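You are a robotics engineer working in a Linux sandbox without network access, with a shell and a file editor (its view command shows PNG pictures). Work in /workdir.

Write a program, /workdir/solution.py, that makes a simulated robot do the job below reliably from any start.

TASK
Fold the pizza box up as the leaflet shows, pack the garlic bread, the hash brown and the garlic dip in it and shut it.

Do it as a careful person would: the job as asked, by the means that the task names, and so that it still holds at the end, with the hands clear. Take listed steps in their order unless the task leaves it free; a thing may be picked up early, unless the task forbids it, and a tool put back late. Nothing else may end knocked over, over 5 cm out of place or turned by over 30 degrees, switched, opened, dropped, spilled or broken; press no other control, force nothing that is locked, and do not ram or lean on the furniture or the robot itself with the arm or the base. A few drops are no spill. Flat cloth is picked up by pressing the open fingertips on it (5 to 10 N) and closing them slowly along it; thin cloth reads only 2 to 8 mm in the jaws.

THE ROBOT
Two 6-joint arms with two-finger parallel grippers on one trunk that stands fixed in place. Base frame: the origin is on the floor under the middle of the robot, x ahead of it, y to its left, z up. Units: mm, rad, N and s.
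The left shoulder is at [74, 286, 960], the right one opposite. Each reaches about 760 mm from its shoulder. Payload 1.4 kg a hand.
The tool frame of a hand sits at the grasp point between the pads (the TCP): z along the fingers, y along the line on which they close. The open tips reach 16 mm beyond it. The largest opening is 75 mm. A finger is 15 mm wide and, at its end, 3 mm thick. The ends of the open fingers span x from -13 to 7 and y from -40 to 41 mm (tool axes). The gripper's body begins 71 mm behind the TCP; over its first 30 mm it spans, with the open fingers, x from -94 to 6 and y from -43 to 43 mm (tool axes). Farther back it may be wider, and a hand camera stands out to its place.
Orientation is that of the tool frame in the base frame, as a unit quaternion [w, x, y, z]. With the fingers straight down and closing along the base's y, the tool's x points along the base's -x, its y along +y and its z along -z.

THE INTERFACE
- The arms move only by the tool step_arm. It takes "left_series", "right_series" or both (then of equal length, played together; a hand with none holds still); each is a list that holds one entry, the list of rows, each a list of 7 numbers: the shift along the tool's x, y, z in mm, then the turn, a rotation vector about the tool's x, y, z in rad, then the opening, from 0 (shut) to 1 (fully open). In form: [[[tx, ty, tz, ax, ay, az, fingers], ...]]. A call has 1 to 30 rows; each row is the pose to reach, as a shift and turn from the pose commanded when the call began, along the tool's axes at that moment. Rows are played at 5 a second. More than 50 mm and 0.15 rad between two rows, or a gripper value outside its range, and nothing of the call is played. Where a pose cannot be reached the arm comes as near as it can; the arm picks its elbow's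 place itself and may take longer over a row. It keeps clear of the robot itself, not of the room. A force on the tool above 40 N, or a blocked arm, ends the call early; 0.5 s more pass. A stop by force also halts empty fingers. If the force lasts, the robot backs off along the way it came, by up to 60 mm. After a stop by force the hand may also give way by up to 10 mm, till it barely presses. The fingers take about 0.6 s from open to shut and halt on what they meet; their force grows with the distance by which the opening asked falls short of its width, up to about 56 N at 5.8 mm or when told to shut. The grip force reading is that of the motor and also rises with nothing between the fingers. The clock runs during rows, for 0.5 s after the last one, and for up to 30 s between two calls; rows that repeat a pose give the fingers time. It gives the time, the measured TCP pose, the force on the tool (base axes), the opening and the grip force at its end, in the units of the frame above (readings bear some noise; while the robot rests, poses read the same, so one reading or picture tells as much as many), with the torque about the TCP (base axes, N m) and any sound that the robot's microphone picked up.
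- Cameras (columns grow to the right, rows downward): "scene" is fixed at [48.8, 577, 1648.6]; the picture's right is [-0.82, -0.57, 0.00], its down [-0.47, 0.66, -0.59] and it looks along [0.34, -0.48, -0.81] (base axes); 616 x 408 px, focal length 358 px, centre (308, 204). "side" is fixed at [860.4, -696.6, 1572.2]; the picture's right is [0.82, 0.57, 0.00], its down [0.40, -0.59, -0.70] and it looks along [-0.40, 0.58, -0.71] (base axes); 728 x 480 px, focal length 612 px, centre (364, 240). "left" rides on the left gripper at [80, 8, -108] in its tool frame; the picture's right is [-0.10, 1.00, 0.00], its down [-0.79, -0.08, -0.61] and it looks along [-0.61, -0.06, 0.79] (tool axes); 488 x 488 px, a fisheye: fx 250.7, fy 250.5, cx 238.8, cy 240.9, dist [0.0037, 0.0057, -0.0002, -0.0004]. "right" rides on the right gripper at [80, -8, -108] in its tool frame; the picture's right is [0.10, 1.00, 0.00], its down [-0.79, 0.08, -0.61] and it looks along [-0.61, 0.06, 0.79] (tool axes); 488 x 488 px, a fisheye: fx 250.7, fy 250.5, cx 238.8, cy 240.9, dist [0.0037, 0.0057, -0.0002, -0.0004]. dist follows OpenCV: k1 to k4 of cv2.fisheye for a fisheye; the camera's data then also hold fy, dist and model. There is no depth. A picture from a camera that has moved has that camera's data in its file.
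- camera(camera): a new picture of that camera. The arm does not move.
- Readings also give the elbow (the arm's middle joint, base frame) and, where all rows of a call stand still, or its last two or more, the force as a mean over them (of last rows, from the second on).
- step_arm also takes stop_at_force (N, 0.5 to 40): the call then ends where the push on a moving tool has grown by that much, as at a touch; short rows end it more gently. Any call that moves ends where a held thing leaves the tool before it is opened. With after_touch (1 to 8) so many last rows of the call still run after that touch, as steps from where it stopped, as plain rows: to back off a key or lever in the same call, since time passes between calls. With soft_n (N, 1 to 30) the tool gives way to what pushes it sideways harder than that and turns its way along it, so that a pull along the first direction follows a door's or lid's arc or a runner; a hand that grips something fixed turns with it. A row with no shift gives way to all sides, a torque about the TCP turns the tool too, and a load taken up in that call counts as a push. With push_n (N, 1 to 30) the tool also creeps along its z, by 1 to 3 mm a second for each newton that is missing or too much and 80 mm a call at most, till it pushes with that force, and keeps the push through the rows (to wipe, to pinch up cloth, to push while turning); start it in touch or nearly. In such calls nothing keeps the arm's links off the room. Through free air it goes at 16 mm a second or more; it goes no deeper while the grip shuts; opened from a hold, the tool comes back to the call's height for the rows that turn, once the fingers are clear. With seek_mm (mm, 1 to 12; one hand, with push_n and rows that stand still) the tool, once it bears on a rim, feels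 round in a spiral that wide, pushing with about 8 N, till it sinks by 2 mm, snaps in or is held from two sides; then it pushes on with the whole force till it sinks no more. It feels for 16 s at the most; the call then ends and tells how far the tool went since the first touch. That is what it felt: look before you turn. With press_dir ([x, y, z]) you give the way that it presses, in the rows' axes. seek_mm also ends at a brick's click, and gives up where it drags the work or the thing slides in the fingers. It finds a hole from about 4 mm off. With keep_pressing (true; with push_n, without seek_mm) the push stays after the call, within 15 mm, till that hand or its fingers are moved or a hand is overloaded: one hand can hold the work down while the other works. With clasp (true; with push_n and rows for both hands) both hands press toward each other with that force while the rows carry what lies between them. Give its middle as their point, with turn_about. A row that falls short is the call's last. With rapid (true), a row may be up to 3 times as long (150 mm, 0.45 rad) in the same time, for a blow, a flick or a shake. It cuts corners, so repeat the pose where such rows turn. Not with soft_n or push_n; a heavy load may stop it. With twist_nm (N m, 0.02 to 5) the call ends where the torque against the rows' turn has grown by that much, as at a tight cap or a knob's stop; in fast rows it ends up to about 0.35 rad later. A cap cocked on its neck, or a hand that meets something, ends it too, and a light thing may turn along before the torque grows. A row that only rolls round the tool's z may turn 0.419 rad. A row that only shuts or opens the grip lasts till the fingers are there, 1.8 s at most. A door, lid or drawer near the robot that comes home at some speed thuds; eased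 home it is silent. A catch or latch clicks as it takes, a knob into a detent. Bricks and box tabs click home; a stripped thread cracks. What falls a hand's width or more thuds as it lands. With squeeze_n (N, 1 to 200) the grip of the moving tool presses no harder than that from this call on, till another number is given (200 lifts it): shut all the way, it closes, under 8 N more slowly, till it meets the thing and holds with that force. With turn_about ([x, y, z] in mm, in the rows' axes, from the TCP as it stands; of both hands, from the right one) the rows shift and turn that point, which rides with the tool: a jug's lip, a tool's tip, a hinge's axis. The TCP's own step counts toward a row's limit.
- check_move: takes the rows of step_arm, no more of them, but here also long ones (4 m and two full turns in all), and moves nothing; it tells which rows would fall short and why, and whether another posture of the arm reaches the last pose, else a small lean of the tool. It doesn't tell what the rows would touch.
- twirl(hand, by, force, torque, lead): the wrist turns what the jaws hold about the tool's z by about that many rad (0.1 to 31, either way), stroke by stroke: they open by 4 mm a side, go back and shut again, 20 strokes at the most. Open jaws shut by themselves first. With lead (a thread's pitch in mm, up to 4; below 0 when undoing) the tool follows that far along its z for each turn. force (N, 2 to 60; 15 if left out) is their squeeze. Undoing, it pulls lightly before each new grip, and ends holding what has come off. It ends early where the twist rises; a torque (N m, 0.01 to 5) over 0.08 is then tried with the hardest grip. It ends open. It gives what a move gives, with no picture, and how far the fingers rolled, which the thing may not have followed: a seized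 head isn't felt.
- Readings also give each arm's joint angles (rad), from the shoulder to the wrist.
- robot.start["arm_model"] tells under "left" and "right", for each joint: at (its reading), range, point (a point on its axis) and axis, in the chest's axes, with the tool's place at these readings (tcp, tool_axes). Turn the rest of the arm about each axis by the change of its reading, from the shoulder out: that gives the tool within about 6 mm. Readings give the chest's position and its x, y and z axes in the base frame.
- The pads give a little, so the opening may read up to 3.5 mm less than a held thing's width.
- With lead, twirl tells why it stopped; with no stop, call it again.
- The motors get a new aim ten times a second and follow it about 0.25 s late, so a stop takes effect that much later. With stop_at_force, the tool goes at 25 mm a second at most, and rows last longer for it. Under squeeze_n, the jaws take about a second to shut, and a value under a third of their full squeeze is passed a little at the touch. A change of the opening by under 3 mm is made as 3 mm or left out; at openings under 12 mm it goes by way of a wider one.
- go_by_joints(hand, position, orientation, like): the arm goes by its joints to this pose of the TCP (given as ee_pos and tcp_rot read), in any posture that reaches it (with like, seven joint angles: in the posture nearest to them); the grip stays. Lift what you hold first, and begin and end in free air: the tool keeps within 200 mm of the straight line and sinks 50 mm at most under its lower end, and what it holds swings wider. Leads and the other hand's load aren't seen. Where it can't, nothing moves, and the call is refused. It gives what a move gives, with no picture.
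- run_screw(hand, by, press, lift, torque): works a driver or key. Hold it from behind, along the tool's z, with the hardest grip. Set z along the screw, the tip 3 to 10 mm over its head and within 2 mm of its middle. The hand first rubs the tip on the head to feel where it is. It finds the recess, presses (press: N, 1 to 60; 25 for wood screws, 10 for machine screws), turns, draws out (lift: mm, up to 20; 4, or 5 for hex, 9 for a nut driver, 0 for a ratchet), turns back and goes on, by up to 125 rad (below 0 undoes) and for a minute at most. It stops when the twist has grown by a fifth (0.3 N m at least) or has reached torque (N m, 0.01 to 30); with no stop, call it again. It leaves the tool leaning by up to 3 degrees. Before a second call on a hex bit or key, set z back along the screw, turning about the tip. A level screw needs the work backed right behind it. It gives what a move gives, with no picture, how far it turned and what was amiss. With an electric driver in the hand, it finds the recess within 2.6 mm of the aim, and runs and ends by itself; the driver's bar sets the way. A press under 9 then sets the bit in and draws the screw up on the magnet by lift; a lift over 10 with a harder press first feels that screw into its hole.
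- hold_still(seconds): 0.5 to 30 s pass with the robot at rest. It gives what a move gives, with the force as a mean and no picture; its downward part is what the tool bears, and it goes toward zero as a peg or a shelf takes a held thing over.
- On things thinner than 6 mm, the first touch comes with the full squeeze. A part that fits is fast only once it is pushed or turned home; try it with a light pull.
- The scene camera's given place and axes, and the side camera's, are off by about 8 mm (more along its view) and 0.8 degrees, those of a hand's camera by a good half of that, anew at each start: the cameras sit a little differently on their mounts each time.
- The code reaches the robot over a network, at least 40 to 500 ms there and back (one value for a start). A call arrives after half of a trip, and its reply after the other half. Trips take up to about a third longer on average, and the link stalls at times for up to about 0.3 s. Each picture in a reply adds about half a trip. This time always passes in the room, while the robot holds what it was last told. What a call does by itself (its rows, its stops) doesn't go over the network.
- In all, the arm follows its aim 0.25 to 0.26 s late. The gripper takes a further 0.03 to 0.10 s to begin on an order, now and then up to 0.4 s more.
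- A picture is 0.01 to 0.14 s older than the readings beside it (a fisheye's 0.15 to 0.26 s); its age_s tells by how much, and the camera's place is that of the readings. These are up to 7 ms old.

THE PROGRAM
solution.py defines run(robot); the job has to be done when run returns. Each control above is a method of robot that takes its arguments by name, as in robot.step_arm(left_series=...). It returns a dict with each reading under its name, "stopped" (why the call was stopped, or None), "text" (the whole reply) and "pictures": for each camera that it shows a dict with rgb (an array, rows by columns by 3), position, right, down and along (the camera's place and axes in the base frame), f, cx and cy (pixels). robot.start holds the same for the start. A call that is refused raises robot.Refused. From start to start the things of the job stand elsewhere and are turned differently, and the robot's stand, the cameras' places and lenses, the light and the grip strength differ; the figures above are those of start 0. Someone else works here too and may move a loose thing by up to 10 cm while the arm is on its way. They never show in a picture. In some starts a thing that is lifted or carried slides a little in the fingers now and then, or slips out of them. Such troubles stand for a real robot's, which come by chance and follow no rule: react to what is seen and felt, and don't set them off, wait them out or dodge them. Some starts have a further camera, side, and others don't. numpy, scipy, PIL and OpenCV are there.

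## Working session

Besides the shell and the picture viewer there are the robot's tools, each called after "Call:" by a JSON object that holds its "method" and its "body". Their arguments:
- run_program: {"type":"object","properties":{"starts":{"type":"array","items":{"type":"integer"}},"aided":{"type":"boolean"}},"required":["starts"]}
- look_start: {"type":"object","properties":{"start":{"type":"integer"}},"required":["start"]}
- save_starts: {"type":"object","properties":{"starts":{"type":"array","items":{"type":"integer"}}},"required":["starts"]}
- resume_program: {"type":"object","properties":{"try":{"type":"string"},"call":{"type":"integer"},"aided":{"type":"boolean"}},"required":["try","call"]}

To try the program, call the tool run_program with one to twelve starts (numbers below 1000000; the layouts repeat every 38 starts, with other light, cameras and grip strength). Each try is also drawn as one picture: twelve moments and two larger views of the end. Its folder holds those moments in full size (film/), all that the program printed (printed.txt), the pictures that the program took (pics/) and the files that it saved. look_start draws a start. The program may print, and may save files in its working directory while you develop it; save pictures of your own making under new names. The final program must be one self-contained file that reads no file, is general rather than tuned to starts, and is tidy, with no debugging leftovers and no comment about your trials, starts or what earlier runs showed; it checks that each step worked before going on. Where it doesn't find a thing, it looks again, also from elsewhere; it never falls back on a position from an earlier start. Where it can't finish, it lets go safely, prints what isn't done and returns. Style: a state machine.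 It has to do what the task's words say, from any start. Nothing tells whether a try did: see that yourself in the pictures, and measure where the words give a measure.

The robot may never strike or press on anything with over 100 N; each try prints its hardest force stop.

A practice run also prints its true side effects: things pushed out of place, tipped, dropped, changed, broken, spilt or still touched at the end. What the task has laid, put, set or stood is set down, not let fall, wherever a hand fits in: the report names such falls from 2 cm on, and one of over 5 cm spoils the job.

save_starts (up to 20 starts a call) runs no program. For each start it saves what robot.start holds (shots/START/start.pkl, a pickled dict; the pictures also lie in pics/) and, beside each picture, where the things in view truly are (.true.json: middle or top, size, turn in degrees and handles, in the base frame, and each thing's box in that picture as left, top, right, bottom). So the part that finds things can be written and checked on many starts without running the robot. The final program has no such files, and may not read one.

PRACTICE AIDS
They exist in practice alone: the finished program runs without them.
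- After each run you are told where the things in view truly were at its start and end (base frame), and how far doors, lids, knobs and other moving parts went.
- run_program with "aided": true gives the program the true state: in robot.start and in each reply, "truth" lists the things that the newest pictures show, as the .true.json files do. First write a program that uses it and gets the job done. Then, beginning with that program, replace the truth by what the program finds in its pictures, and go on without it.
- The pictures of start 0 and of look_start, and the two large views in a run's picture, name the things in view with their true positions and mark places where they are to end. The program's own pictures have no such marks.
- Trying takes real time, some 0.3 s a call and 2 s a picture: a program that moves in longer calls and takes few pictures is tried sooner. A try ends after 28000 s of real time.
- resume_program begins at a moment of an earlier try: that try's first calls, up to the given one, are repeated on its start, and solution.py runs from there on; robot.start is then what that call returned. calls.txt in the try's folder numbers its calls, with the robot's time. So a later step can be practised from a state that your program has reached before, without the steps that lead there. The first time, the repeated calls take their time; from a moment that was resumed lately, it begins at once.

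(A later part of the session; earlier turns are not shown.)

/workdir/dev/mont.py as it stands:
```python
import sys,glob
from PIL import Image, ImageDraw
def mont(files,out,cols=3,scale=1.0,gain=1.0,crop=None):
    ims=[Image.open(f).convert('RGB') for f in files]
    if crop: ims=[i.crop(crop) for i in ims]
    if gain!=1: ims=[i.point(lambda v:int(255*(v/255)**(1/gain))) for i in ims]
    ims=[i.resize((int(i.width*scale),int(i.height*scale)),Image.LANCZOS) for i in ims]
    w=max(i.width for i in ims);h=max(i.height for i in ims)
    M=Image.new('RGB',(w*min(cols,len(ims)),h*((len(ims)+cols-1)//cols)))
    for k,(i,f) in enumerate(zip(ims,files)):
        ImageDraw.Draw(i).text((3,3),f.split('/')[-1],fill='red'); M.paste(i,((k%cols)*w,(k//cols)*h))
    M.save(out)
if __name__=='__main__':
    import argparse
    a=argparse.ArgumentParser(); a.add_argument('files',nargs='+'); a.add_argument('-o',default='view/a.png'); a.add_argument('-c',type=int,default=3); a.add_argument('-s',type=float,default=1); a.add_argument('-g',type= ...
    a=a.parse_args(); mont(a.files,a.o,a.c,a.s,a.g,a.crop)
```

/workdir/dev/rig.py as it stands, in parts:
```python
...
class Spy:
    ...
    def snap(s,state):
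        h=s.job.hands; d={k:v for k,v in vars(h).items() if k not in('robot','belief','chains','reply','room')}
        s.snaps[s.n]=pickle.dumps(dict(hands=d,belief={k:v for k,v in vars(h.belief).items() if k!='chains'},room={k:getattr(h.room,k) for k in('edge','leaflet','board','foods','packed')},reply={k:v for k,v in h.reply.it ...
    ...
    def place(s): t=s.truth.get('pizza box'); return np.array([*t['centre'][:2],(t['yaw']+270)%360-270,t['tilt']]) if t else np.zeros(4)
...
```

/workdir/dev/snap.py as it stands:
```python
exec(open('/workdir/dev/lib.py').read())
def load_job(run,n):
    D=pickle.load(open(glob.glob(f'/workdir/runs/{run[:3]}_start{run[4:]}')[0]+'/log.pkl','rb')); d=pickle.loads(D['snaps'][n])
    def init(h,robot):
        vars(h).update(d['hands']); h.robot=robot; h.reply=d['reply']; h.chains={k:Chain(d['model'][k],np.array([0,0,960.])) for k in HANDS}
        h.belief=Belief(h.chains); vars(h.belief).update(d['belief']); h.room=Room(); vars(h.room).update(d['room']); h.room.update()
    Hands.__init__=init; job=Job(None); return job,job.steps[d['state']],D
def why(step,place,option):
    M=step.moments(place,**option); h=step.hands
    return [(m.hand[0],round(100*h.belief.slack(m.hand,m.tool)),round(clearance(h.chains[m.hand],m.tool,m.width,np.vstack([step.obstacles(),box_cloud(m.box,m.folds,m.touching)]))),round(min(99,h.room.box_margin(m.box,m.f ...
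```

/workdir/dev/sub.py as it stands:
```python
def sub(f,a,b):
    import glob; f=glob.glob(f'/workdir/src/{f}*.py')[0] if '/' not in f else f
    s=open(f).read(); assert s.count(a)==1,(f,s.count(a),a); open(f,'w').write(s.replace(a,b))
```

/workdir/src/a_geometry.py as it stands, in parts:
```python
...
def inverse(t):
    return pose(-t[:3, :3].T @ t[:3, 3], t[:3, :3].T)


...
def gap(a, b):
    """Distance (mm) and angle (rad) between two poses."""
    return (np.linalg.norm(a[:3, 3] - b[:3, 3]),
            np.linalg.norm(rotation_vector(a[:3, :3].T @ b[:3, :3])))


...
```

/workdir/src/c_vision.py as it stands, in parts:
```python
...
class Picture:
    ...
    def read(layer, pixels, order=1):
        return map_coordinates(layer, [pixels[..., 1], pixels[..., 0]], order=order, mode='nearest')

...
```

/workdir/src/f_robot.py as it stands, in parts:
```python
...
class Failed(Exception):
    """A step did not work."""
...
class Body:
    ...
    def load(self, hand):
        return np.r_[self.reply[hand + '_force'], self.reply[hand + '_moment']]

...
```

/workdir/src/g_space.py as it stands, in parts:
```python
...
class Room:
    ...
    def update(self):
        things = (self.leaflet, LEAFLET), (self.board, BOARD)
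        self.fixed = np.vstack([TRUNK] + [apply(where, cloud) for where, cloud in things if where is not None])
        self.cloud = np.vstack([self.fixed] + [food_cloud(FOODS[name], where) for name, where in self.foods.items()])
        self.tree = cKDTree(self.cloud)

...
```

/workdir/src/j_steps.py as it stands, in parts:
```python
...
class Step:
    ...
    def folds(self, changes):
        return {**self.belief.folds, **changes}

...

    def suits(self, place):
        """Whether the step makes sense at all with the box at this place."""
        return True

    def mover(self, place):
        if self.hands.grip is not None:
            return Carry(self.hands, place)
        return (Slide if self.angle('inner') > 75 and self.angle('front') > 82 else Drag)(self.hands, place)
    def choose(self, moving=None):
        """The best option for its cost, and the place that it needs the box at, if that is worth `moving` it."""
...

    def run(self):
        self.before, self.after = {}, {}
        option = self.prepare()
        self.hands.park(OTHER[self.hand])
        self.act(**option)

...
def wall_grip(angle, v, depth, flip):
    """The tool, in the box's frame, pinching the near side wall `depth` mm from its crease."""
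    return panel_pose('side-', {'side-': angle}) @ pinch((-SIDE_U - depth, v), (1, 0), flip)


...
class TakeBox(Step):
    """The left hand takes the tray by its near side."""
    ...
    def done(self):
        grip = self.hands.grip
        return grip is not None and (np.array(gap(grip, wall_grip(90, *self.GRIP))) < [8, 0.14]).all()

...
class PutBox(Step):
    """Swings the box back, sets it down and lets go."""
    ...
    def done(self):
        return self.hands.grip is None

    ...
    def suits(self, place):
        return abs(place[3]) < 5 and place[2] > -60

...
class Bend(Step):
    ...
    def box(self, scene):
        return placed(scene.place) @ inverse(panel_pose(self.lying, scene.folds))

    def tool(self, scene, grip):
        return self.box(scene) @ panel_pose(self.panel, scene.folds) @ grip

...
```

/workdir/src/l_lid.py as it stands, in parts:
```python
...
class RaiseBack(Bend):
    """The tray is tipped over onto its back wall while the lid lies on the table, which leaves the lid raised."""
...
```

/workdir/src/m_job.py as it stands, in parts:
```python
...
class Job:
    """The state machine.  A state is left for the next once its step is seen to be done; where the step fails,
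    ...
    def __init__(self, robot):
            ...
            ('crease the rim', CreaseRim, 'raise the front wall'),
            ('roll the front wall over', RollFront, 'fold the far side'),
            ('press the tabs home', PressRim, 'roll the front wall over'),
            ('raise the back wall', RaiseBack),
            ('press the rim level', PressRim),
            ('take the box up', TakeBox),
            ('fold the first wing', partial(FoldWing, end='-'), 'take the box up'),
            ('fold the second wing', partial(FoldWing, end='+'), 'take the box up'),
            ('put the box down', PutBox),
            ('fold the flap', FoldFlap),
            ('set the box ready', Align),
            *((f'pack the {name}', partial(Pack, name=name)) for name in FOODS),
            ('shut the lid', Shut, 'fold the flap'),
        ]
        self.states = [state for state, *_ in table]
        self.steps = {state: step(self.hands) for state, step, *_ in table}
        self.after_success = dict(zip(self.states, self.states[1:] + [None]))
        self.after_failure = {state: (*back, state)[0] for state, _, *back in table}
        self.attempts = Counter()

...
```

View /workdir/runs/086_start4015/film.png

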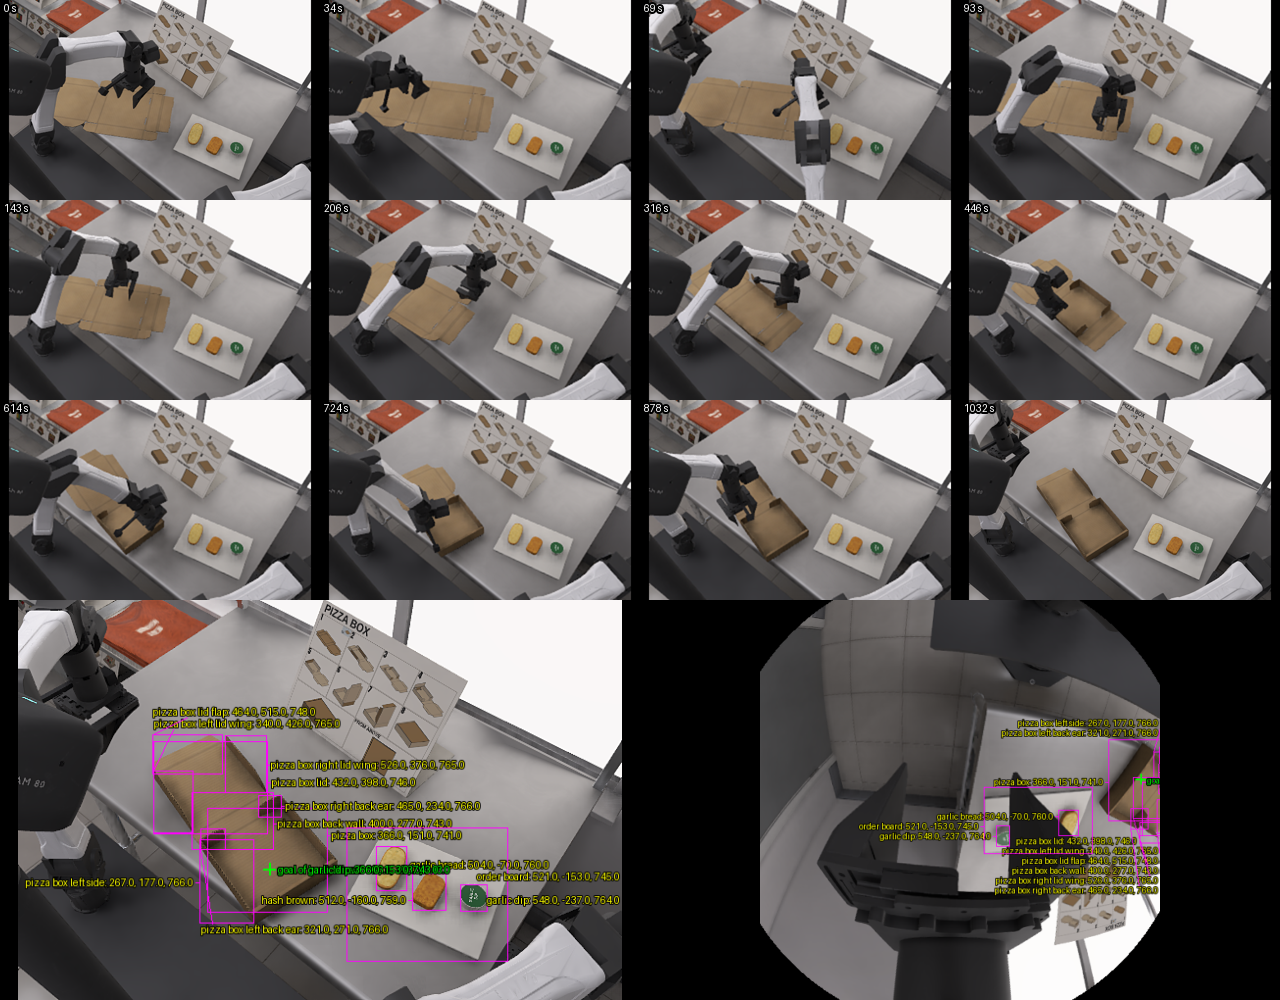

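```bash
cd /workdir; R=runs/086_start4015; ls $R; sed -n '215,300p' $R/calls.txt | cut -c1-150; ls $R/pics | grep png | tail -36 | tr '\n' ' '; grep -n "class PressRim" -A48 src/k_*.py
```

```text
calls.txt
film
film.png
pics
printed.txt
solution.py
215 601.4 s step_arm
216 607.3 s hold_still
217 612.1 s step_arm
218 613.6 s hold_still
219 614.0 s camera
220 617.7 s step_arm
221 619.2 s hold_still
222 619.6 s camera
223 627.7 s step_arm
224 629.2 s hold_still
225 629.6 s camera
226 632.9 s step_arm
227 634.5 s step_arm
228 638.4 s hold_still
229 640.2 s step_arm
230 641.7 s hold_still
231 642.1 s camera
232 649.2 s step_arm
233 650.7 s hold_still
234 651.0 s camera
235 654.7 s step_arm
236 661.9 s step_arm
237 664.2 s step_arm
238 666.9 s step_arm
239 668.4 s hold_still
240 668.8 s camera
241 686.3 s step_arm
242 688.8 s step_arm
243 691.6 s step_arm
244 693.0 s hold_still
245 693.4 s camera
246 698.1 s step_arm
247 701.2 s step_arm
248 704.5 s step_arm
249 706.0 s hold_still
250 706.4 s camera
251 714.8 s step_arm
252 721.8 s step_arm
253 724.0 s step_arm
254 726.2 s step_arm
255 727.7 s hold_still
256 728.2 s camera
257 731.5 s step_arm
258 733.0 s hold_still
259 733.4 s camera
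260 737.1 s step_arm
261 744.5 s step_arm
262 746.8 s step_arm
263 750.1 s step_arm
264 751.7 s hold_still
265 752.1 s camera
266 756.4 s step_arm
267 762.4 s step_arm
268 773.2 s hold_still
269 777.1 s step_arm
270 778.6 s hold_still
271 779.0 s camera
272 788.9 s step_arm
273 792.0 s step_arm
274 798.0 s step_arm
275 799.5 s hold_still
276 799.9 s camera
277 804.4 s step_arm
278 810.3 s step_arm
279 821.2 s hold_still
280 825.1 s step_arm
281 826.6 s hold_still
282 827.0 s camera
283 832.6 s step_arm
284 839.7 s step_arm
285 840.8 s step_arm
286 842.8 s step_arm
287 844.3 s hold_still
288 844.7 s camera
289 877.9 s step_arm
290 880.9 s step_arm
291 882.3 s hold_still
292 882.7 s camera
293 915.7 s step_arm
294 917.2 s step_arm
295 918.8 s hold_still
296 919.1 s camera
297 952.1 s step_arm
298 953.7 s step_arm
299 955.2 s hold_still
300 955.5 s camera
174_left.png 178_left.png 185_left.png 188_left.png 191_left.png 196_left.png 200_right.png 210_right.png 214_right.png 221_right.png 225_left.png 231_right.png 242_right.png 246_left.png 253_left.png 256_left.png 263_left.png 266_left.png 269_left.png 275_left.png 279_left.png 285_right.png 291_right.png 296_right.png 303_left.png 306_left.png 312_right.png 319_right.png 324_right.png 331_right.png 337_left.png 342_left.png 346_left.png 351_left.png 355_left.png 360_left.png 349:class PressRim(Step):
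350-    """Presses the rim level with the open fingertips, which sinks the tabs home."""
351-
352-    station, touching, spot = at(370, 185, -15), FRONT_PARTS, (0, -100, 0)
353-    options = choices(flip=EITHER_WAY, tilt={8: 0, 3: 2})
354-
355-    def done(self):
356-        return self.angle('top') > 86
357-
358-    @staticmethod
359-    def tool(box, flip, tilt):
360-        return box @ at_tip(RIM + Y, tool_axes([0, -sind(tilt), -cosd(tilt)], flip * Y), TIP - 4 * X)
361-
362-    def moments(self, place, **option):
363-        box = placed(place)
364-        tool = self.tool(box, **option)
365-        return [self.moment(raised(tool, lift), OPEN, box, bears=apply(box, RIM)) for lift in (0, 60)]
366-
367-    def act(self, **option):
368-        self.approach(raised(self.tool(self.belief.box(), **option), 60), OPEN)
369-        self.begin({'top': 92.0, 'inner': 88.0})
370-        tool = self.tool(self.belief.box(), **option)
371-        self.hands.trace('left', [Stop(raised(tool, 6), pace=20), Stop(tool, push=-5 * Z, rows=2)])
372-        for push in (26, 33, 40, 47, 54):
373-            self.hands.trace('left', [Stop(tool, push=-push * Z, rows=4)])
374-            if self.hands.load('left')[2] > 23:
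375-                break
376-        self.hands.wait(3)
377-        self.hands.trace('left', [Stop(tool, rows=2), Stop(raised(tool, 60)), Stop(raised(tool, 60))])
378-        self.review(self.belief.place(), 1.5)
```

```bash
cd /workdir && R=runs/086_start4015/pics; python3 dev/mont.py $R/279_left.png $R/285_right.png $R/291_right.png $R/296_right.png $R/303_left.png $R/306_left.png $R/312_right.png $R/319_right.png $R/337_left.png -o view/m.png -c 3; ls runs/086_start4015/film
```

```text
00_0s.png
01_34s.png
02_69s.png
03_93s.png
04_143s.png
05_206s.png
06_316s.png
07_446s.png
08_614s.png
09_724s.png
10_878s.png
11_1032s.png
```

View /workdir/view/m.png

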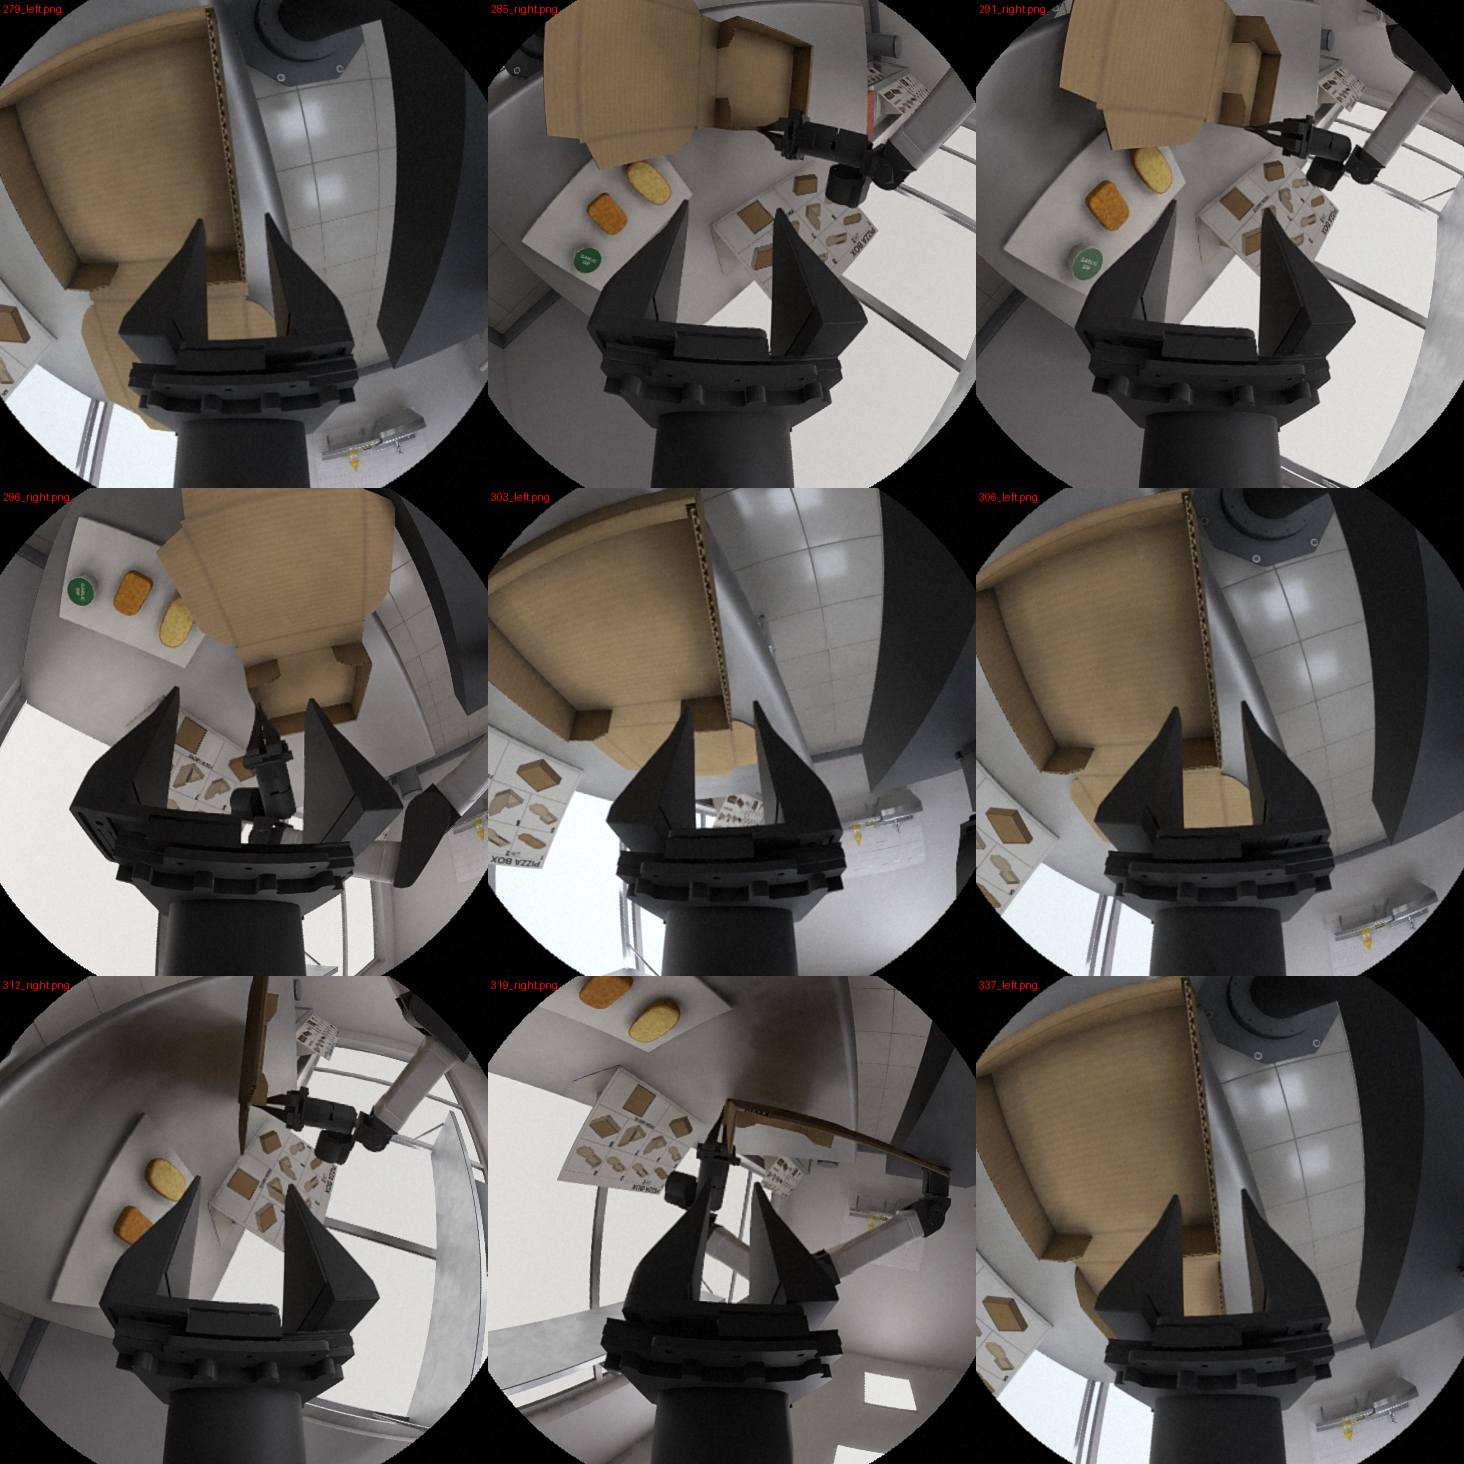

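```bash
cd /workdir && python3 - <<'E'
exec(open('dev/sub.py').read())
sub('j_', """    def done(self):
        grip = self.hands.grip
        return grip is not None and (np.array(gap(grip, wall_grip(90, *self.GRIP))) < [8, 0.14]).all()

    def run(self):
        if self.hands.grip is not None:        # it has slipped in the jaws
            PutBox(self.hands).run()
        super().run()
""", """    def done(self):
        grip = self.hands.grip
        return grip is not None and (np.array(gap(grip, wall_grip(90, *self.GRIP))) < [8, 0.14]).all()

    def run(self):
        hands = self.hands
        if hands.grip is not None:        # it has slipped in the jaws, so it is set down and taken anew
            hands.grip = inverse(self.belief.box()) @ hands.tool('left')
            PutBox(hands).run()
        super().run()
""")
sub('l_', """    def suits(self, place):
        return place[5] < 10        # the front edge rests on the table

    def run(self):
        if self.hands.grip is None:
            raise Failed('the box is not held')
""", """    def run(self):
        if not TakeBox(self.hands).done():
            raise Failed('the box has slipped in the left hand')
""")
sub('m_', """            ('put the box down', PutBox),
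""", """            ('put the box down', PutBox),
            ('raise a lid that has sunk', RaiseBack),
            ('level the rim again', PressRim),
""")
E
cat > dev/x_again.py <<'E'

_init=Job.__init__
def _again(job,robot):
    _init(job,robot); s=job.steps['raise a lid that has sunk']; s.done=lambda: job.attempts['raise a lid that has sunk']>0 and RaiseBack.done(s)
Job.__init__=_again
E
dev/mk
cat > dev/t_flap.py <<'E'
exec(open('/workdir/dev/snap.py').read())
import time
from multiprocessing import Pool
def one(a):
    run,back=a
    D=pickle.load(open(f'/workdir/runs/{run[:3]}_start{run[4:]}/log.pkl','rb'))
    n=[n for n,s in D['snaps'].items() if pickle.loads(s)['state']=='fold the flap'][0]
    job,step,D=load_job(run,n); was=step.belief.folds['back'],step.belief.folds['lid'],step.belief.folds['top']; step.belief.folds.update(back=back,lid=-2.)
    t=time.time(); c=step.choose(4)
    return run,np.round(was),back,None if c is None else (list(c[0].values()),c[1]),round(time.time()-t)
if __name__=='__main__':
    for r in Pool(4).imap(one,[(r,b) for r in('083_3099','083_3115') for b in(12.,16.,20.)]): print(r,flush=True)
    import glob
    out=[]
    for f in sorted(glob.glob('/workdir/runs/079_*/log.pkl')+glob.glob('/workdir/runs/08[1-3]_*/log.pkl')):
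        D=pickle.load(open(f,'rb')); S=[pickle.loads(s) for s in D['snaps'].values()]; S=[s for s in S if s['state']=='fold the flap']
        if S: F=S[0]['belief']['folds']; out.append((round(F['back']),round(F['lid']),round(F['top'])))
    print(sorted(out))
E
timeout 100 python3 dev/t_flap.py; dev/mk -x dev/x_again.py 083_start3103 236
```

```text
('083_3099', array([29., -4., 92.]), 12.0, ([50, 0, -1, 20, 0], array([385.,  85.,  -7.,   0.,   0.,   0.])), 7)
('083_3099', array([29., -4., 92.]), 16.0, ([50, 0, -1, 20, 0], array([365.,  85.,  -7.,   0.,   0.,   0.])), 5)
('083_3099', array([29., -4., 92.]), 20.0, ([50, 0, -1, 20, 0], array([365., 115.,  -7.,   0.,   0.,   0.])), 2)
('083_3115', array([25.,  2., 90.]), 12.0, ([70, 0, -1, 20, 0], array([385.,  55.,   9.,   0.,   0.,   0.])), 26)
('083_3115', array([25.,  2., 90.]), 16.0, ([50, 0, -1, 20, 0], array([365.,  85.,  -7.,   0.,   0.,   0.])), 5)
('083_3115', array([25.,  2., 90.]), 20.0, ([50, 0, -1, 20, 0], array([365., 115.,  -7.,   0.,   0.,   0.])), 2)
[(24, 1, 90), (24, 1, 92), (25, -1, 90), (25, 0, 92), (25, 1, 90), (25, 1, 91), (25, 1, 92), (25, 2, 90), (25, 2, 93), (25, 3, 91), (26, 1, 90), (26, 1, 90), (26, 1, 90), (26, 1, 90), (26, 1, 90), (26, 1, 92), (26, 1, 92), (26, 1, 92), (26, 1, 93), (26, 2, 90), (26, 2, 90), (26, 2, 92), (27, -2, 90), (27, 0, 92), (27, 0, 92), (27, 1, 90), (27, 1, 92), (27, 2, 90), (27, 2, 90), (27, 3, 90), (27, 5, 93), (28, -5, 91), (28, -4, 92), (28, -2, 92), (28, 0, 90), (28, 0, 90), (28, 0, 92), (28, 1, 90), (28, 2, 91), (29, -4, 92), (29, -3, 90), (29, -3, 91), (29, -1, 91), (29, 1, 92), (29, 6, 92), (30, -3, 89), (30, -2, 92)]
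```

Call:
{"method": "resume_program", "body": {"try": "083_start3103", "call": 236, "aided": true}}

```text
start 3103: the program ran to its end; ended at 925 s after 124 calls; force stops 0; side effects: none; picture: runs/087_start3103/film.png
truly, at the start (base frame, mm): pizza box middle [431.0, 259.0, 741.0], turned 29.0 degrees; garlic bread middle [504.0, -70.0, 760.0], turned 15.0 degrees; pizza box inside top [430.0, 260.0, 743.0], turned 29.0 degrees; hash brown middle [512.0, -160.0, 759.0], turned 5.0 degrees; garlic dip middle [548.0, -237.0, 764.0], turned 23.0 degrees; pizza box left side middle [322.0, 197.0, 741.0], turned to 0.0 degrees (shut 90.0, open 0.0); pizza box left back ear middle [258.0, 310.0, 741.0], turned to 0.0 degrees (shut 90.0, open 0.0); pizza box left front ear middle [387.0, 82.0, 741.0], turned to 0.0 degrees (shut 90.0, open 0.0); pizza box back wall middle [367.0, 373.0, 741.0], turned to -0.0 degrees (shut 90.0, open 0.0); pizza box front wall middle [495.0, 145.0, 741.0], turned to -0.0 degrees (shut 90.0, open 0.0); pizza box wall top middle [509.0, 121.0, 741.0], turned to 0.0 degrees (shut 90.0, open 0.0); pizza box inner wall middle [522.0, 98.0, 741.0], turned to 0.0 degrees (shut 90.0, open 0.0); pizza box right side middle [540.0, 321.0, 741.0], turned to 0.0 degrees (shut 90.0, open 0.0); pizza box left lid wing middle [202.0, 428.0, 741.0], turned to 0.0 degrees (shut 90.0, open 0.0); pizza box right back ear middle [476.0, 434.0, 741.0], turned to 0.0 degrees (shut 90.0, open 0.0); pizza box lid middle [305.0, 482.0, 741.0], turned to 0.0 degrees (shut 90.0, open 0.0)
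truly, at the end (base frame, mm): pizza box middle [368.0, 147.0, 741.0], turned -14.0 degrees; garlic bread middle [412.0, 136.0, 753.0], turned 77.0 degrees; pizza box inside top [368.0, 148.0, 743.0], turned -14.0 degrees; hash brown middle [337.0, 198.0, 752.0], turned 76.0 degrees; garlic dip middle [320.0, 115.0, 757.0], turned 119.0 degrees; pizza box left back ear middle [321.0, 265.0, 766.0], turned to 89.4 degrees (shut 90.0, open 0.0); pizza box back wall middle [394.0, 251.0, 766.0], turned to 87.5 degrees (shut 90.0, open 0.0); pizza box left lid wing middle [276.0, 175.0, 767.0], turned to 91.5 degrees (shut 90.0, open 0.0); pizza box left side middle [270.0, 172.0, 766.0], turned to 89.8 degrees (shut 90.0, open 0.0); pizza box right back ear middle [466.0, 229.0, 766.0], turned to 89.4 degrees (shut 90.0, open 0.0); pizza box lid middle [370.0, 154.0, 786.0], turned to 94.4 degrees (shut 90.0, open 0.0); order board middle [521.0, -153.0, 745.0], turned 11.0 degrees
truly, parts that move: pizza box left side turns from 90 (shut) to 0 (open) degrees: 0 at the start, 0 to 91 on the way, 89.8 at the end; pizza box left back ear turns from 90 (shut) to 0 (open) degrees: 0 at the start, 0 to 89.5 on the way, 89.4 at the end; pizza box left front ear turns from 90 (shut) to 0 (open) degrees: 0 at the start, 0 to 90 on the way, 89.6 at the end; pizza box back wall turns from 90 (shut) to 0 (open) degrees: -0 at the start, -0 to 88.5 on the way, 87.5 at the end; pizza box front wall turns from 90 (shut) to 0 (open) degrees: -0 at the start, -0 to 90.5 on the way, 89.4 at the end; pizza box wall top turns from 90 (shut) to 0 (open) degrees: 0 at the start, 0 to 94.8 on the way, 94.7 at the end; pizza box inner wall turns from 90 (shut) to 0 (open) degrees: 0 at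 the start, 0 to 87.4 on the way, 84.4 at the end; pizza box right side turns from 90 (shut) to 0 (open) degrees: 0 at the start, 0 to 89.9 on the way, 89.8 at the end
fold the first wing: the box has moved
fold the first wing: the box has slipped in the left hand
The box is folded, packed and shut.
```

```bash
cd /workdir; dev/lg 087_3103 - | sed 's/s-=9. s+=9. fe-=90 fe+=90//' | cut -c1-190 | head -60
```

```text
== fold the first wing #1 @236 t=578
   plan FoldWing 157 10  m10
   look @239 right ok 0.63 132 wide [-7.8 -7.3 -0.6]
   ->  be-=87 be+=85 front=89 top=95 inner=84 back=28 lid=-3 box 388 224 -212 8
== fold the first wing #1 @239 t=583
   FAIL the box has slipped in the left hand |  be-=87 be+=85 front=89 top=95 inner=84 back=28 lid=-3 box 388 224 -212 8
   ->  be-=87 be+=85 front=89 top=95 inner=84 back=28 lid=-3 box 388 224 -212 8
== take the box up #2 @243 t=602
   plan PutBox at [365. 145. -15.   0.] m10
   plan Carry 390 0  m10
   plan PutBox  m10
   plan TakeBox  m10
   look @252 left ok 0.55 101 wide [-3.2 -4.8 -0.4]
   width side wall 2.1 [ 0.1 -0.5  1.1] off [ 1.8 -0.2  0.3]  be-=87 be+=85 front=89 top=95 inner=84 back=28 lid=-2 box 363 149 -15 0
   ->  be-=87 be+=85 front=89 top=95 inner=84 back=28 lid=-2 box 363 149 -15 0
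== fold the first wing #2 @253 t=631
   plan FoldWing 157 10 at [ 400.  215. -213.   25.] m10
   plan Carry 370 0  m10
   plan FoldWing 157 10  m10
   width wing- 2.1 [-0.8 -0.6  0.5] off [ 0.1 -0.  -0.3]  be-=87 be+=85 front=89 top=95 inner=84 back=28 lid=-3 box 406 222 -213 24
   width wing- 2.1 [ 0.9 -0.1  0.2] off [3.6 2.  0.1]  be-=87 be+=85 front=89 top=95 inner=85 back=28 lid=-3 flap=-15 w-=154 box 405 221 -212 24
   ->  be-=87 be+=85 front=89 top=95 inner=85 back=28 lid=-3 w-=92 box 405 221 -213 24
== fold the second wing #1 @264 t=668
   plan FoldWing 157 10 at [ 415.  215. -197.   25.] m10
   plan Carry 330 0  m10
   plan FoldWing 157 10  m10
   width wing+ 1.8 [-0.1 -0.3  0.3] off [ 0.7  1.8 -0.4]  be-=87 be+=85 front=89 top=94 inner=85 back=28 lid=-3 w-=92 box 418 223 -197 24
   width wing+ 1.8 [ 0.4 -0.5  0.1] off [-2.6  0.6  1. ]  be-=87 be+=85 front=89 top=94 inner=85 back=27 lid=-2 flap=-10 w-=92 w+=153 box 421 227 -198 23
   look @275 right ok 0.57 117 [-3.3 -4.2 -0.6] inner 90/85
   ->  be-=87 be+=85 front=89 top=94 inner=85 back=28 lid=-2 w-=92 w+=91 box 420 224 -197 24
== put the box down #1 @275 t=707
   plan PutBox at [365. 145. -15.   0.] m10
   plan Carry 370 0  m10
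   plan PutBox  m10
   ->  be-=87 be+=85 front=89 top=94 inner=85 back=28 lid=-2 w-=92 w+=91 box 366 151 -15 0
== raise a lid that has sunk #1 @281 t=723
   plan RaiseBack 88 50 25 (30, -215, 15)  m10
   width floor 8.7 [-0.2 -0.5  0.2] off [-0.  -2.2 -0.8]  be-=87 be+=85 front=90 top=95 inner=86 back=28 lid=-2 w-=92 w+=91 box 366 148 -15 0
   width floor 8.7 [0.4 1.4 4.2] off [-0.1 -0.8  0.9]  be-=89 be+=89 front=90 top=94 inner=87 back=86 w-=92 w+=91 box 401 41 1 86
   look @290 left ok 0.65 71 [-3.9 -5.4 -0.9] top 82/92 inner 97/87
   look @293 left ok 0.64 135 [-2.4 -5.2 -0.9] top 81/92 inner 96/87
   ->  be-=87 be+=85 front=89 top=92 inner=87 back=30 w-=92 w+=91 box 366 148 -14 0
== level the rim again #1 @293 t=752
   plan PressRim 1 8  m10
   look @296 left ok 0.76 78 [-2.8 -5.7 -0.8] top 81/92 inner 97/87
   ->  be-=87 be+=85 front=89 top=95 inner=84 back=30 w-=92 w+=91 box 366 148 -14 0
== fold the flap #1 @302 t=769
   plan FoldFlap 50 0 -1 20 0  m7
   look @305 left ok 0.47 76 wide [-2.2 -5.3 -0.7]
   width flap 2.1 [-0.3  1.2  0.7] off [-0.7 -3.3 -0. ]  be-=87 be+=85 front=89 top=95 inner=84 back=30 flap=19 w-=92 w+=91 box 366 147 -14 0
   width flap 2.1 [0.2 0.1 0.9] off [-1.5  0.4 -0.5]  be-=87 be+=85 front=89 top=95 inner=84 back=29 flap=132 w-=92 w+=91 box 368 147 -14 0
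   ->  be-=87 be+=85 front=89 top=95 inner=84 back=30 flap=77 w-=92 w+=91 box 368 147 -14 0
== set the box ready #1 @311 t=798
   plan Align -1 24  m10
   ->  be-=87 be+=85 front=89 top=95 inner=84 back=30 flap=77 w-=92 w+=91 box 368 147 -14 0
== pack the garlic bread #1 @311 t=798
   plan Pack 0 22 0 0 90 (42, 5)  m9
   width garlic bread 42.3 [-1.7  0.1  1.5] off [-1.2  0.8  0.3]  be-=87 be+=85 front=89 top=95 inner=84 back=30 flap=77 w-=92 w+=91 box 368 147 -14 0
   width garlic bread 42.3 [ 0.5  1.7 -0.9] off [ 2.5 -1.5  2.1]  be-=87 be+=85 front=89 top=95 inner=84 back=30 flap=77 w-=92 w+=91 box 368 147 -14 0
   look @319 right ok 0.56 67 [-1.1 -6.6 -0.5] top 89/95
```

```bash
cd /workdir && python3 - <<'E'
p='src/a_geometry.py'; s=open(p).read()
assert s.startswith('import contextlib')
open(p,'w').write('''"""Folds a pizza box from its flat blank, packs three foods in it and shuts it.

A hinged model of the box is fitted to the cameras' pictures, which also measures the errors of arms and cameras.
The state machine `Job` goes through the steps; each plans its moves on that model and looks at what it has done.
"""

'''+s)
E
cp -r src old/src_088 && dev/mk final && awk 'length>120' solution.py | wc -l && python3 -c "import solution; print(solution.run)" && grep -c -i -E "truth|pickle|trial|debug|TODO" solution.py; diff old/solution_085.py solution.py; md5sum solution.py
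```

```text
0
<function run at 0x7f5771709620>
0
0a1,6
> """Folds a pizza box from its flat blank, packs three foods in it and shuts it.
> 
> A hinged model of the box is fitted to the cameras' pictures, which also measures the errors of arms and cameras.
> The state machine `Job` goes through the steps; each plans its moves on that model and looks at what it has done.
> """
> 
1543,1544c1549,1552
<         if self.hands.grip is not None:        # it has slipped in the jaws
<             PutBox(self.hands).run()
---
>         hands = self.hands
>         if hands.grip is not None:        # it has slipped in the jaws, so it is set down and taken anew
>             hands.grip = inverse(self.belief.box()) @ hands.tool('left')
>             PutBox(hands).run()
2138,2140d2145
<     def suits(self, place):
<         return place[5] < 10        # the front edge rests on the table
< 
2142,2143c2147,2148
<         if self.hands.grip is None:
<             raise Failed('the box is not held')
---
>         if not TakeBox(self.hands).done():
>             raise Failed('the box has slipped in the left hand')
2561a2567,2568
>             ('raise a lid that has sunk', RaiseBack),
>             ('level the rim again', PressRim),
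e5998c67ce6ef82276f18a0d2140f1f0  solution.py
```

Call:
{"method": "run_program", "body": {"starts": [4053,4024,4025,4026,4027,4028,4029,4030,4031,4032,4033,4034]}}

```text
start 4053: the program ran to its end; ended at 852 s after 316 calls; force stops 0; side effects: none; picture: runs/088_start4053/film.png
truly, at the start (base frame, mm): pizza box middle [431.0, 259.0, 741.0], turned 29.0 degrees; garlic bread middle [504.0, -70.0, 760.0], turned 15.0 degrees; pizza box inside top [430.0, 260.0, 743.0], turned 29.0 degrees; hash brown middle [512.0, -160.0, 759.0], turned 5.0 degrees; garlic dip middle [548.0, -237.0, 764.0], turned 23.0 degrees; pizza box left side middle [322.0, 197.0, 741.0], turned to 0.0 degrees (shut 90.0, open 0.0); pizza box left back ear middle [258.0, 310.0, 741.0], turned to 0.0 degrees (shut 90.0, open 0.0); pizza box left front ear middle [387.0, 82.0, 741.0], turned to 0.0 degrees (shut 90.0, open 0.0); pizza box back wall middle [367.0, 373.0, 741.0], turned to -0.0 degrees (shut 90.0, open 0.0); pizza box front wall middle [495.0, 145.0, 741.0], turned to -0.0 degrees (shut 90.0, open 0.0); pizza box wall top middle [509.0, 121.0, 741.0], turned to 0.0 degrees (shut 90.0, open 0.0); pizza box inner wall middle [522.0, 98.0, 741.0], turned to 0.0 degrees (shut 90.0, open 0.0); pizza box right side middle [540.0, 321.0, 741.0], turned to 0.0 degrees (shut 90.0, open 0.0); pizza box left lid wing middle [202.0, 428.0, 741.0], turned to 0.0 degrees (shut 90.0, open 0.0); pizza box right back ear middle [476.0, 434.0, 741.0], turned to 0.0 degrees (shut 90.0, open 0.0); pizza box lid middle [305.0, 482.0, 741.0], turned to 0.0 degrees (shut 90.0, open 0.0)
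truly, at the end (base frame, mm): pizza box middle [368.0, 144.0, 741.0], turned -16.0 degrees; garlic bread middle [408.0, 132.0, 753.0], turned 74.0 degrees; pizza box inside top [368.0, 146.0, 743.0], turned -16.0 degrees; hash brown middle [339.0, 198.0, 752.0], turned 75.0 degrees; garlic dip middle [317.0, 113.0, 757.0], turned 117.0 degrees; pizza box left back ear middle [324.0, 264.0, 766.0], turned to 89.4 degrees (shut 90.0, open 0.0); pizza box back wall middle [397.0, 248.0, 766.0], turned to 87.5 degrees (shut 90.0, open 0.0); pizza box left lid wing middle [276.0, 175.0, 767.0], turned to 91.8 degrees (shut 90.0, open 0.0); pizza box left side middle [270.0, 172.0, 766.0], turned to 89.9 degrees (shut 90.0, open 0.0); pizza box right back ear middle [468.0, 224.0, 766.0], turned to 89.4 degrees (shut 90.0, open 0.0); pizza box lid middle [370.0, 151.0, 786.0], turned to 94.4 degrees (shut 90.0, open 0.0); order board middle [521.0, -153.0, 745.0], turned 11.0 degrees
truly, parts that move: pizza box left side turns from 90 (shut) to 0 (open) degrees: 0 at the start, -0.2 to 133.6 on the way, 89.9 at the end; pizza box left back ear turns from 90 (shut) to 0 (open) degrees: 0 at the start, -0.5 to 149.3 on the way, 89.4 at the end; pizza box left front ear turns from 90 (shut) to 0 (open) degrees: 0 at the start, 0 to 148.9 on the way, 89.6 at the end; pizza box back wall turns from 90 (shut) to 0 (open) degrees: -0 at the start, -0.6 to 89.6 on the way, 87.5 at the end; pizza box front wall turns from 90 (shut) to 0 (open) degrees: -0 at the start, -2 to 90.6 on the way, 89.4 at the end; pizza box wall top turns from 90 (shut) to 0 (open) degrees: 0 at the start, 0 to 96.9 on the way, 94.4 at the end; pizza box inner wall turns from 90 (shut) to 0 (open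) degrees: 0 at the start, 0 to 110.2 on the way, 84.7 at the end; pizza box right side turns from 90 (shut) to 0 (open) degrees: 0 at the start, -0.1 to 150.4 on the way, 89.7 at the end
The box is folded, packed and shut.

start 4024: the program ran to its end; ended at 965 s after 331 calls; force stops 0; side effects: none; picture: runs/088_start4024/film.png
truly, at the start (base frame, mm): pizza box middle [409.0, 218.0, 741.0], turned 8.0 degrees; garlic bread middle [381.0, -212.0, 760.0], turned 116.0 degrees; pizza box inside top [409.0, 219.0, 743.0], turned 8.0 degrees; hash brown middle [468.0, -188.0, 759.0], turned 106.0 degrees; garlic dip middle [537.0, -138.0, 764.0], turned 124.0 degrees; pizza box left side middle [285.0, 199.0, 741.0], turned to 0.0 degrees (shut 90.0, open 0.0); pizza box left front ear middle [304.0, 68.0, 741.0], turned to -0.0 degrees (shut 90.0, open 0.0); pizza box front wall middle [428.0, 88.0, 741.0], turned to -0.0 degrees (shut 90.0, open 0.0); order board middle [459.0, -180.0, 745.0], turned 112.0 degrees; pizza box wall top middle [432.0, 61.0, 741.0], turned to 0.0 degrees (shut 90.0, open 0.0); pizza box inner wall middle [436.0, 34.0, 741.0], turned to 0.0 degrees (shut 90.0, open 0.0); pizza box left back ear middle [266.0, 328.0, 741.0], turned to 0.0 degrees (shut 90.0, open 0.0); pizza box back wall middle [390.0, 347.0, 741.0], turned to -0.0 degrees (shut 90.0, open 0.0); pizza box right side middle [533.0, 236.0, 741.0], turned to 0.0 degrees (shut 90.0, open 0.0); pizza box right front ear middle [552.0, 104.0, 741.0], turned to -0.0 degrees (shut 90.0, open 0.0); pizza box right back ear middle [515.0, 364.0, 741.0], turned to 0.0 degrees (shut 90.0, open 0.0)
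truly, at the end (base frame, mm): pizza box middle [391.0, 153.0, 741.0], turned -7.0 degrees; garlic bread middle [433.0, 151.0, 753.0], turned 69.0 degrees; pizza box inside top [391.0, 155.0, 743.0], turned -7.0 degrees; hash brown middle [354.0, 199.0, 752.0], turned 83.0 degrees; garlic dip middle [346.0, 118.0, 757.0], turned -134.0 degrees; pizza box left back ear middle [329.0, 265.0, 765.0], turned to 89.5 degrees (shut 90.0, open 0.0); pizza box back wall middle [404.0, 260.0, 766.0], turned to 87.9 degrees (shut 90.0, open 0.0); order board middle [459.0, -180.0, 745.0], turned 112.0 degrees; pizza box left lid wing middle [296.0, 169.0, 767.0], turned to 92.5 degrees (shut 90.0, open 0.0); pizza box left side middle [290.0, 166.0, 766.0], turned to 90.0 degrees (shut 90.0, open 0.0); pizza box right back ear middle [477.0, 247.0, 766.0], turned to 89.4 degrees (shut 90.0, open 0.0); pizza box lid middle [392.0, 160.0, 786.0], turned to 93.9 degrees (shut 90.0, open 0.0)
truly, parts that move: pizza box left side turns from 90 (shut) to 0 (open) degrees: 0 at the start, 0 to 132.7 on the way, 90 at the end; pizza box left front ear turns from 90 (shut) to 0 (open) degrees: -0 at the start, -0 to 149.5 on the way, 89.6 at the end; pizza box front wall turns from 90 (shut) to 0 (open) degrees: -0 at the start, -2.8 to 90.5 on the way, 89.4 at the end; pizza box wall top turns from 90 (shut) to 0 (open) degrees: 0 at the start, 0 to 97.3 on the way, 93 at the end; pizza box inner wall turns from 90 (shut) to 0 (open) degrees: 0 at the start, 0 to 111 on the way, 86.1 at the end; pizza box left back ear turns from 90 (shut) to 0 (open) degrees: 0 at the start, -0.7 to 148.6 on the way, 89.5 at the end; pizza box back wall turns from 90 (shut) to 0 (open) degrees: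 -0 at the start, -0.2 to 89.8 on the way, 87.9 at the end; pizza box right side turns from 90 (shut) to 0 (open) degrees: 0 at the start, -0.2 to 149.4 on the way, 89.7 at the end
pack the garlic bread: the right arm stopped: stopped in row 15 (right hand): the held thing left the tool; the commanded pose is now the measured one
The box is folded, packed and shut.

start 4025: the program ran to its end; ended at 994 s after 354 calls; force stops 0; side effects: none; picture: runs/088_start4025/film.png
truly, at the start (base frame, mm): pizza box middle [405.0, 235.0, 741.0], turned -11.0 degrees; garlic bread middle [444.0, -226.0, 760.0], turned -170.0 degrees; pizza box inside top [406.0, 237.0, 743.0], turned -11.0 degrees; hash brown middle [444.0, -136.0, 759.0], turned -180.0 degrees; garlic dip middle [415.0, -56.0, 764.0], turned -162.0 degrees; pizza box left front ear middle [257.0, 129.0, 741.0], turned to -0.0 degrees (shut 90.0, open 0.0); pizza box front wall middle [380.0, 107.0, 741.0], turned to -0.0 degrees (shut 90.0, open 0.0); pizza box wall top middle [375.0, 80.0, 741.0], turned to 0.0 degrees (shut 90.0, open 0.0); pizza box left side middle [282.0, 259.0, 741.0], turned to 0.0 degrees (shut 90.0, open 0.0); pizza box inner wall middle [370.0, 53.0, 741.0], turned to 0.0 degrees (shut 90.0, open 0.0); pizza box right front ear middle [503.0, 81.0, 741.0], turned to -0.0 degrees (shut 90.0, open 0.0); pizza box right side middle [529.0, 211.0, 741.0], turned to 0.0 degrees (shut 90.0, open 0.0); pizza box left back ear middle [307.0, 387.0, 741.0], turned to 0.0 degrees (shut 90.0, open 0.0); pizza box back wall middle [431.0, 363.0, 741.0], turned to -0.0 degrees (shut 90.0, open 0.0); order board middle [435.0, -142.0, 745.0], turned -174.0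 degrees; pizza box right back ear middle [554.0, 339.0, 741.0], turned to 0.0 degrees (shut 90.0, open 0.0)
truly, at the end (base frame, mm): pizza box middle [409.0, 179.0, 741.0], turned 0.0 degrees; pizza box inside top [409.0, 181.0, 743.0], turned 0.0 degrees; hash brown middle [368.0, 225.0, 752.0], turned -105.0 degrees; garlic dip middle [365.0, 140.0, 757.0], turned -52.0 degrees; pizza box left back ear middle [335.0, 283.0, 766.0], turned to 89.4 degrees (shut 90.0, open 0.0); pizza box back wall middle [410.0, 287.0, 766.0], turned to 87.5 degrees (shut 90.0, open 0.0); pizza box right back ear middle [484.0, 282.0, 765.0], turned to 89.5 degrees (shut 90.0, open 0.0); pizza box left lid wing middle [312.0, 184.0, 767.0], turned to 91.3 degrees (shut 90.0, open 0.0); pizza box left side middle [307.0, 180.0, 766.0], turned to 89.7 degrees (shut 90.0, open 0.0); pizza box lid middle [409.0, 186.0, 786.0], turned to 94.4 degrees (shut 90.0, open 0.0); order board middle [435.0, -142.0, 745.0], turned -174.0 degrees
truly, parts that move: pizza box left front ear turns from 90 (shut) to 0 (open) degrees: -0 at the start, -0 to 149.6 on the way, 89.6 at the end; pizza box front wall turns from 90 (shut) to 0 (open) degrees: -0 at the start, -2.8 to 90.5 on the way, 89.4 at the end; pizza box wall top turns from 90 (shut) to 0 (open) degrees: 0 at the start, 0 to 97.7 on the way, 93 at the end; pizza box left side turns from 90 (shut) to 0 (open) degrees: 0 at the start, 0 to 134.3 on the way, 89.7 at the end; pizza box inner wall turns from 90 (shut) to 0 (open) degrees: 0 at the start, 0 to 111 on the way, 86.2 at the end; pizza box right front ear turns from 90 (shut) to 0 (open) degrees: -0 at the start, -38.3 to 140 on the way, 89.6 at the end; pizza box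 right side turns from 90 (shut) to 0 (open) degrees: 0 at the start, -0.1 to 150.3 on the way, 90.6 at the end; pizza box left back ear turns from 90 (shut) to 0 (open) degrees: 0 at the start, -1.4 to 147.8 on the way, 89.4 at the end
The box is folded, packed and shut.

start 4026: the program ran to its end; ended at 866 s after 336 calls; force stops 0; side effects: none; picture: runs/088_start4026/film.png
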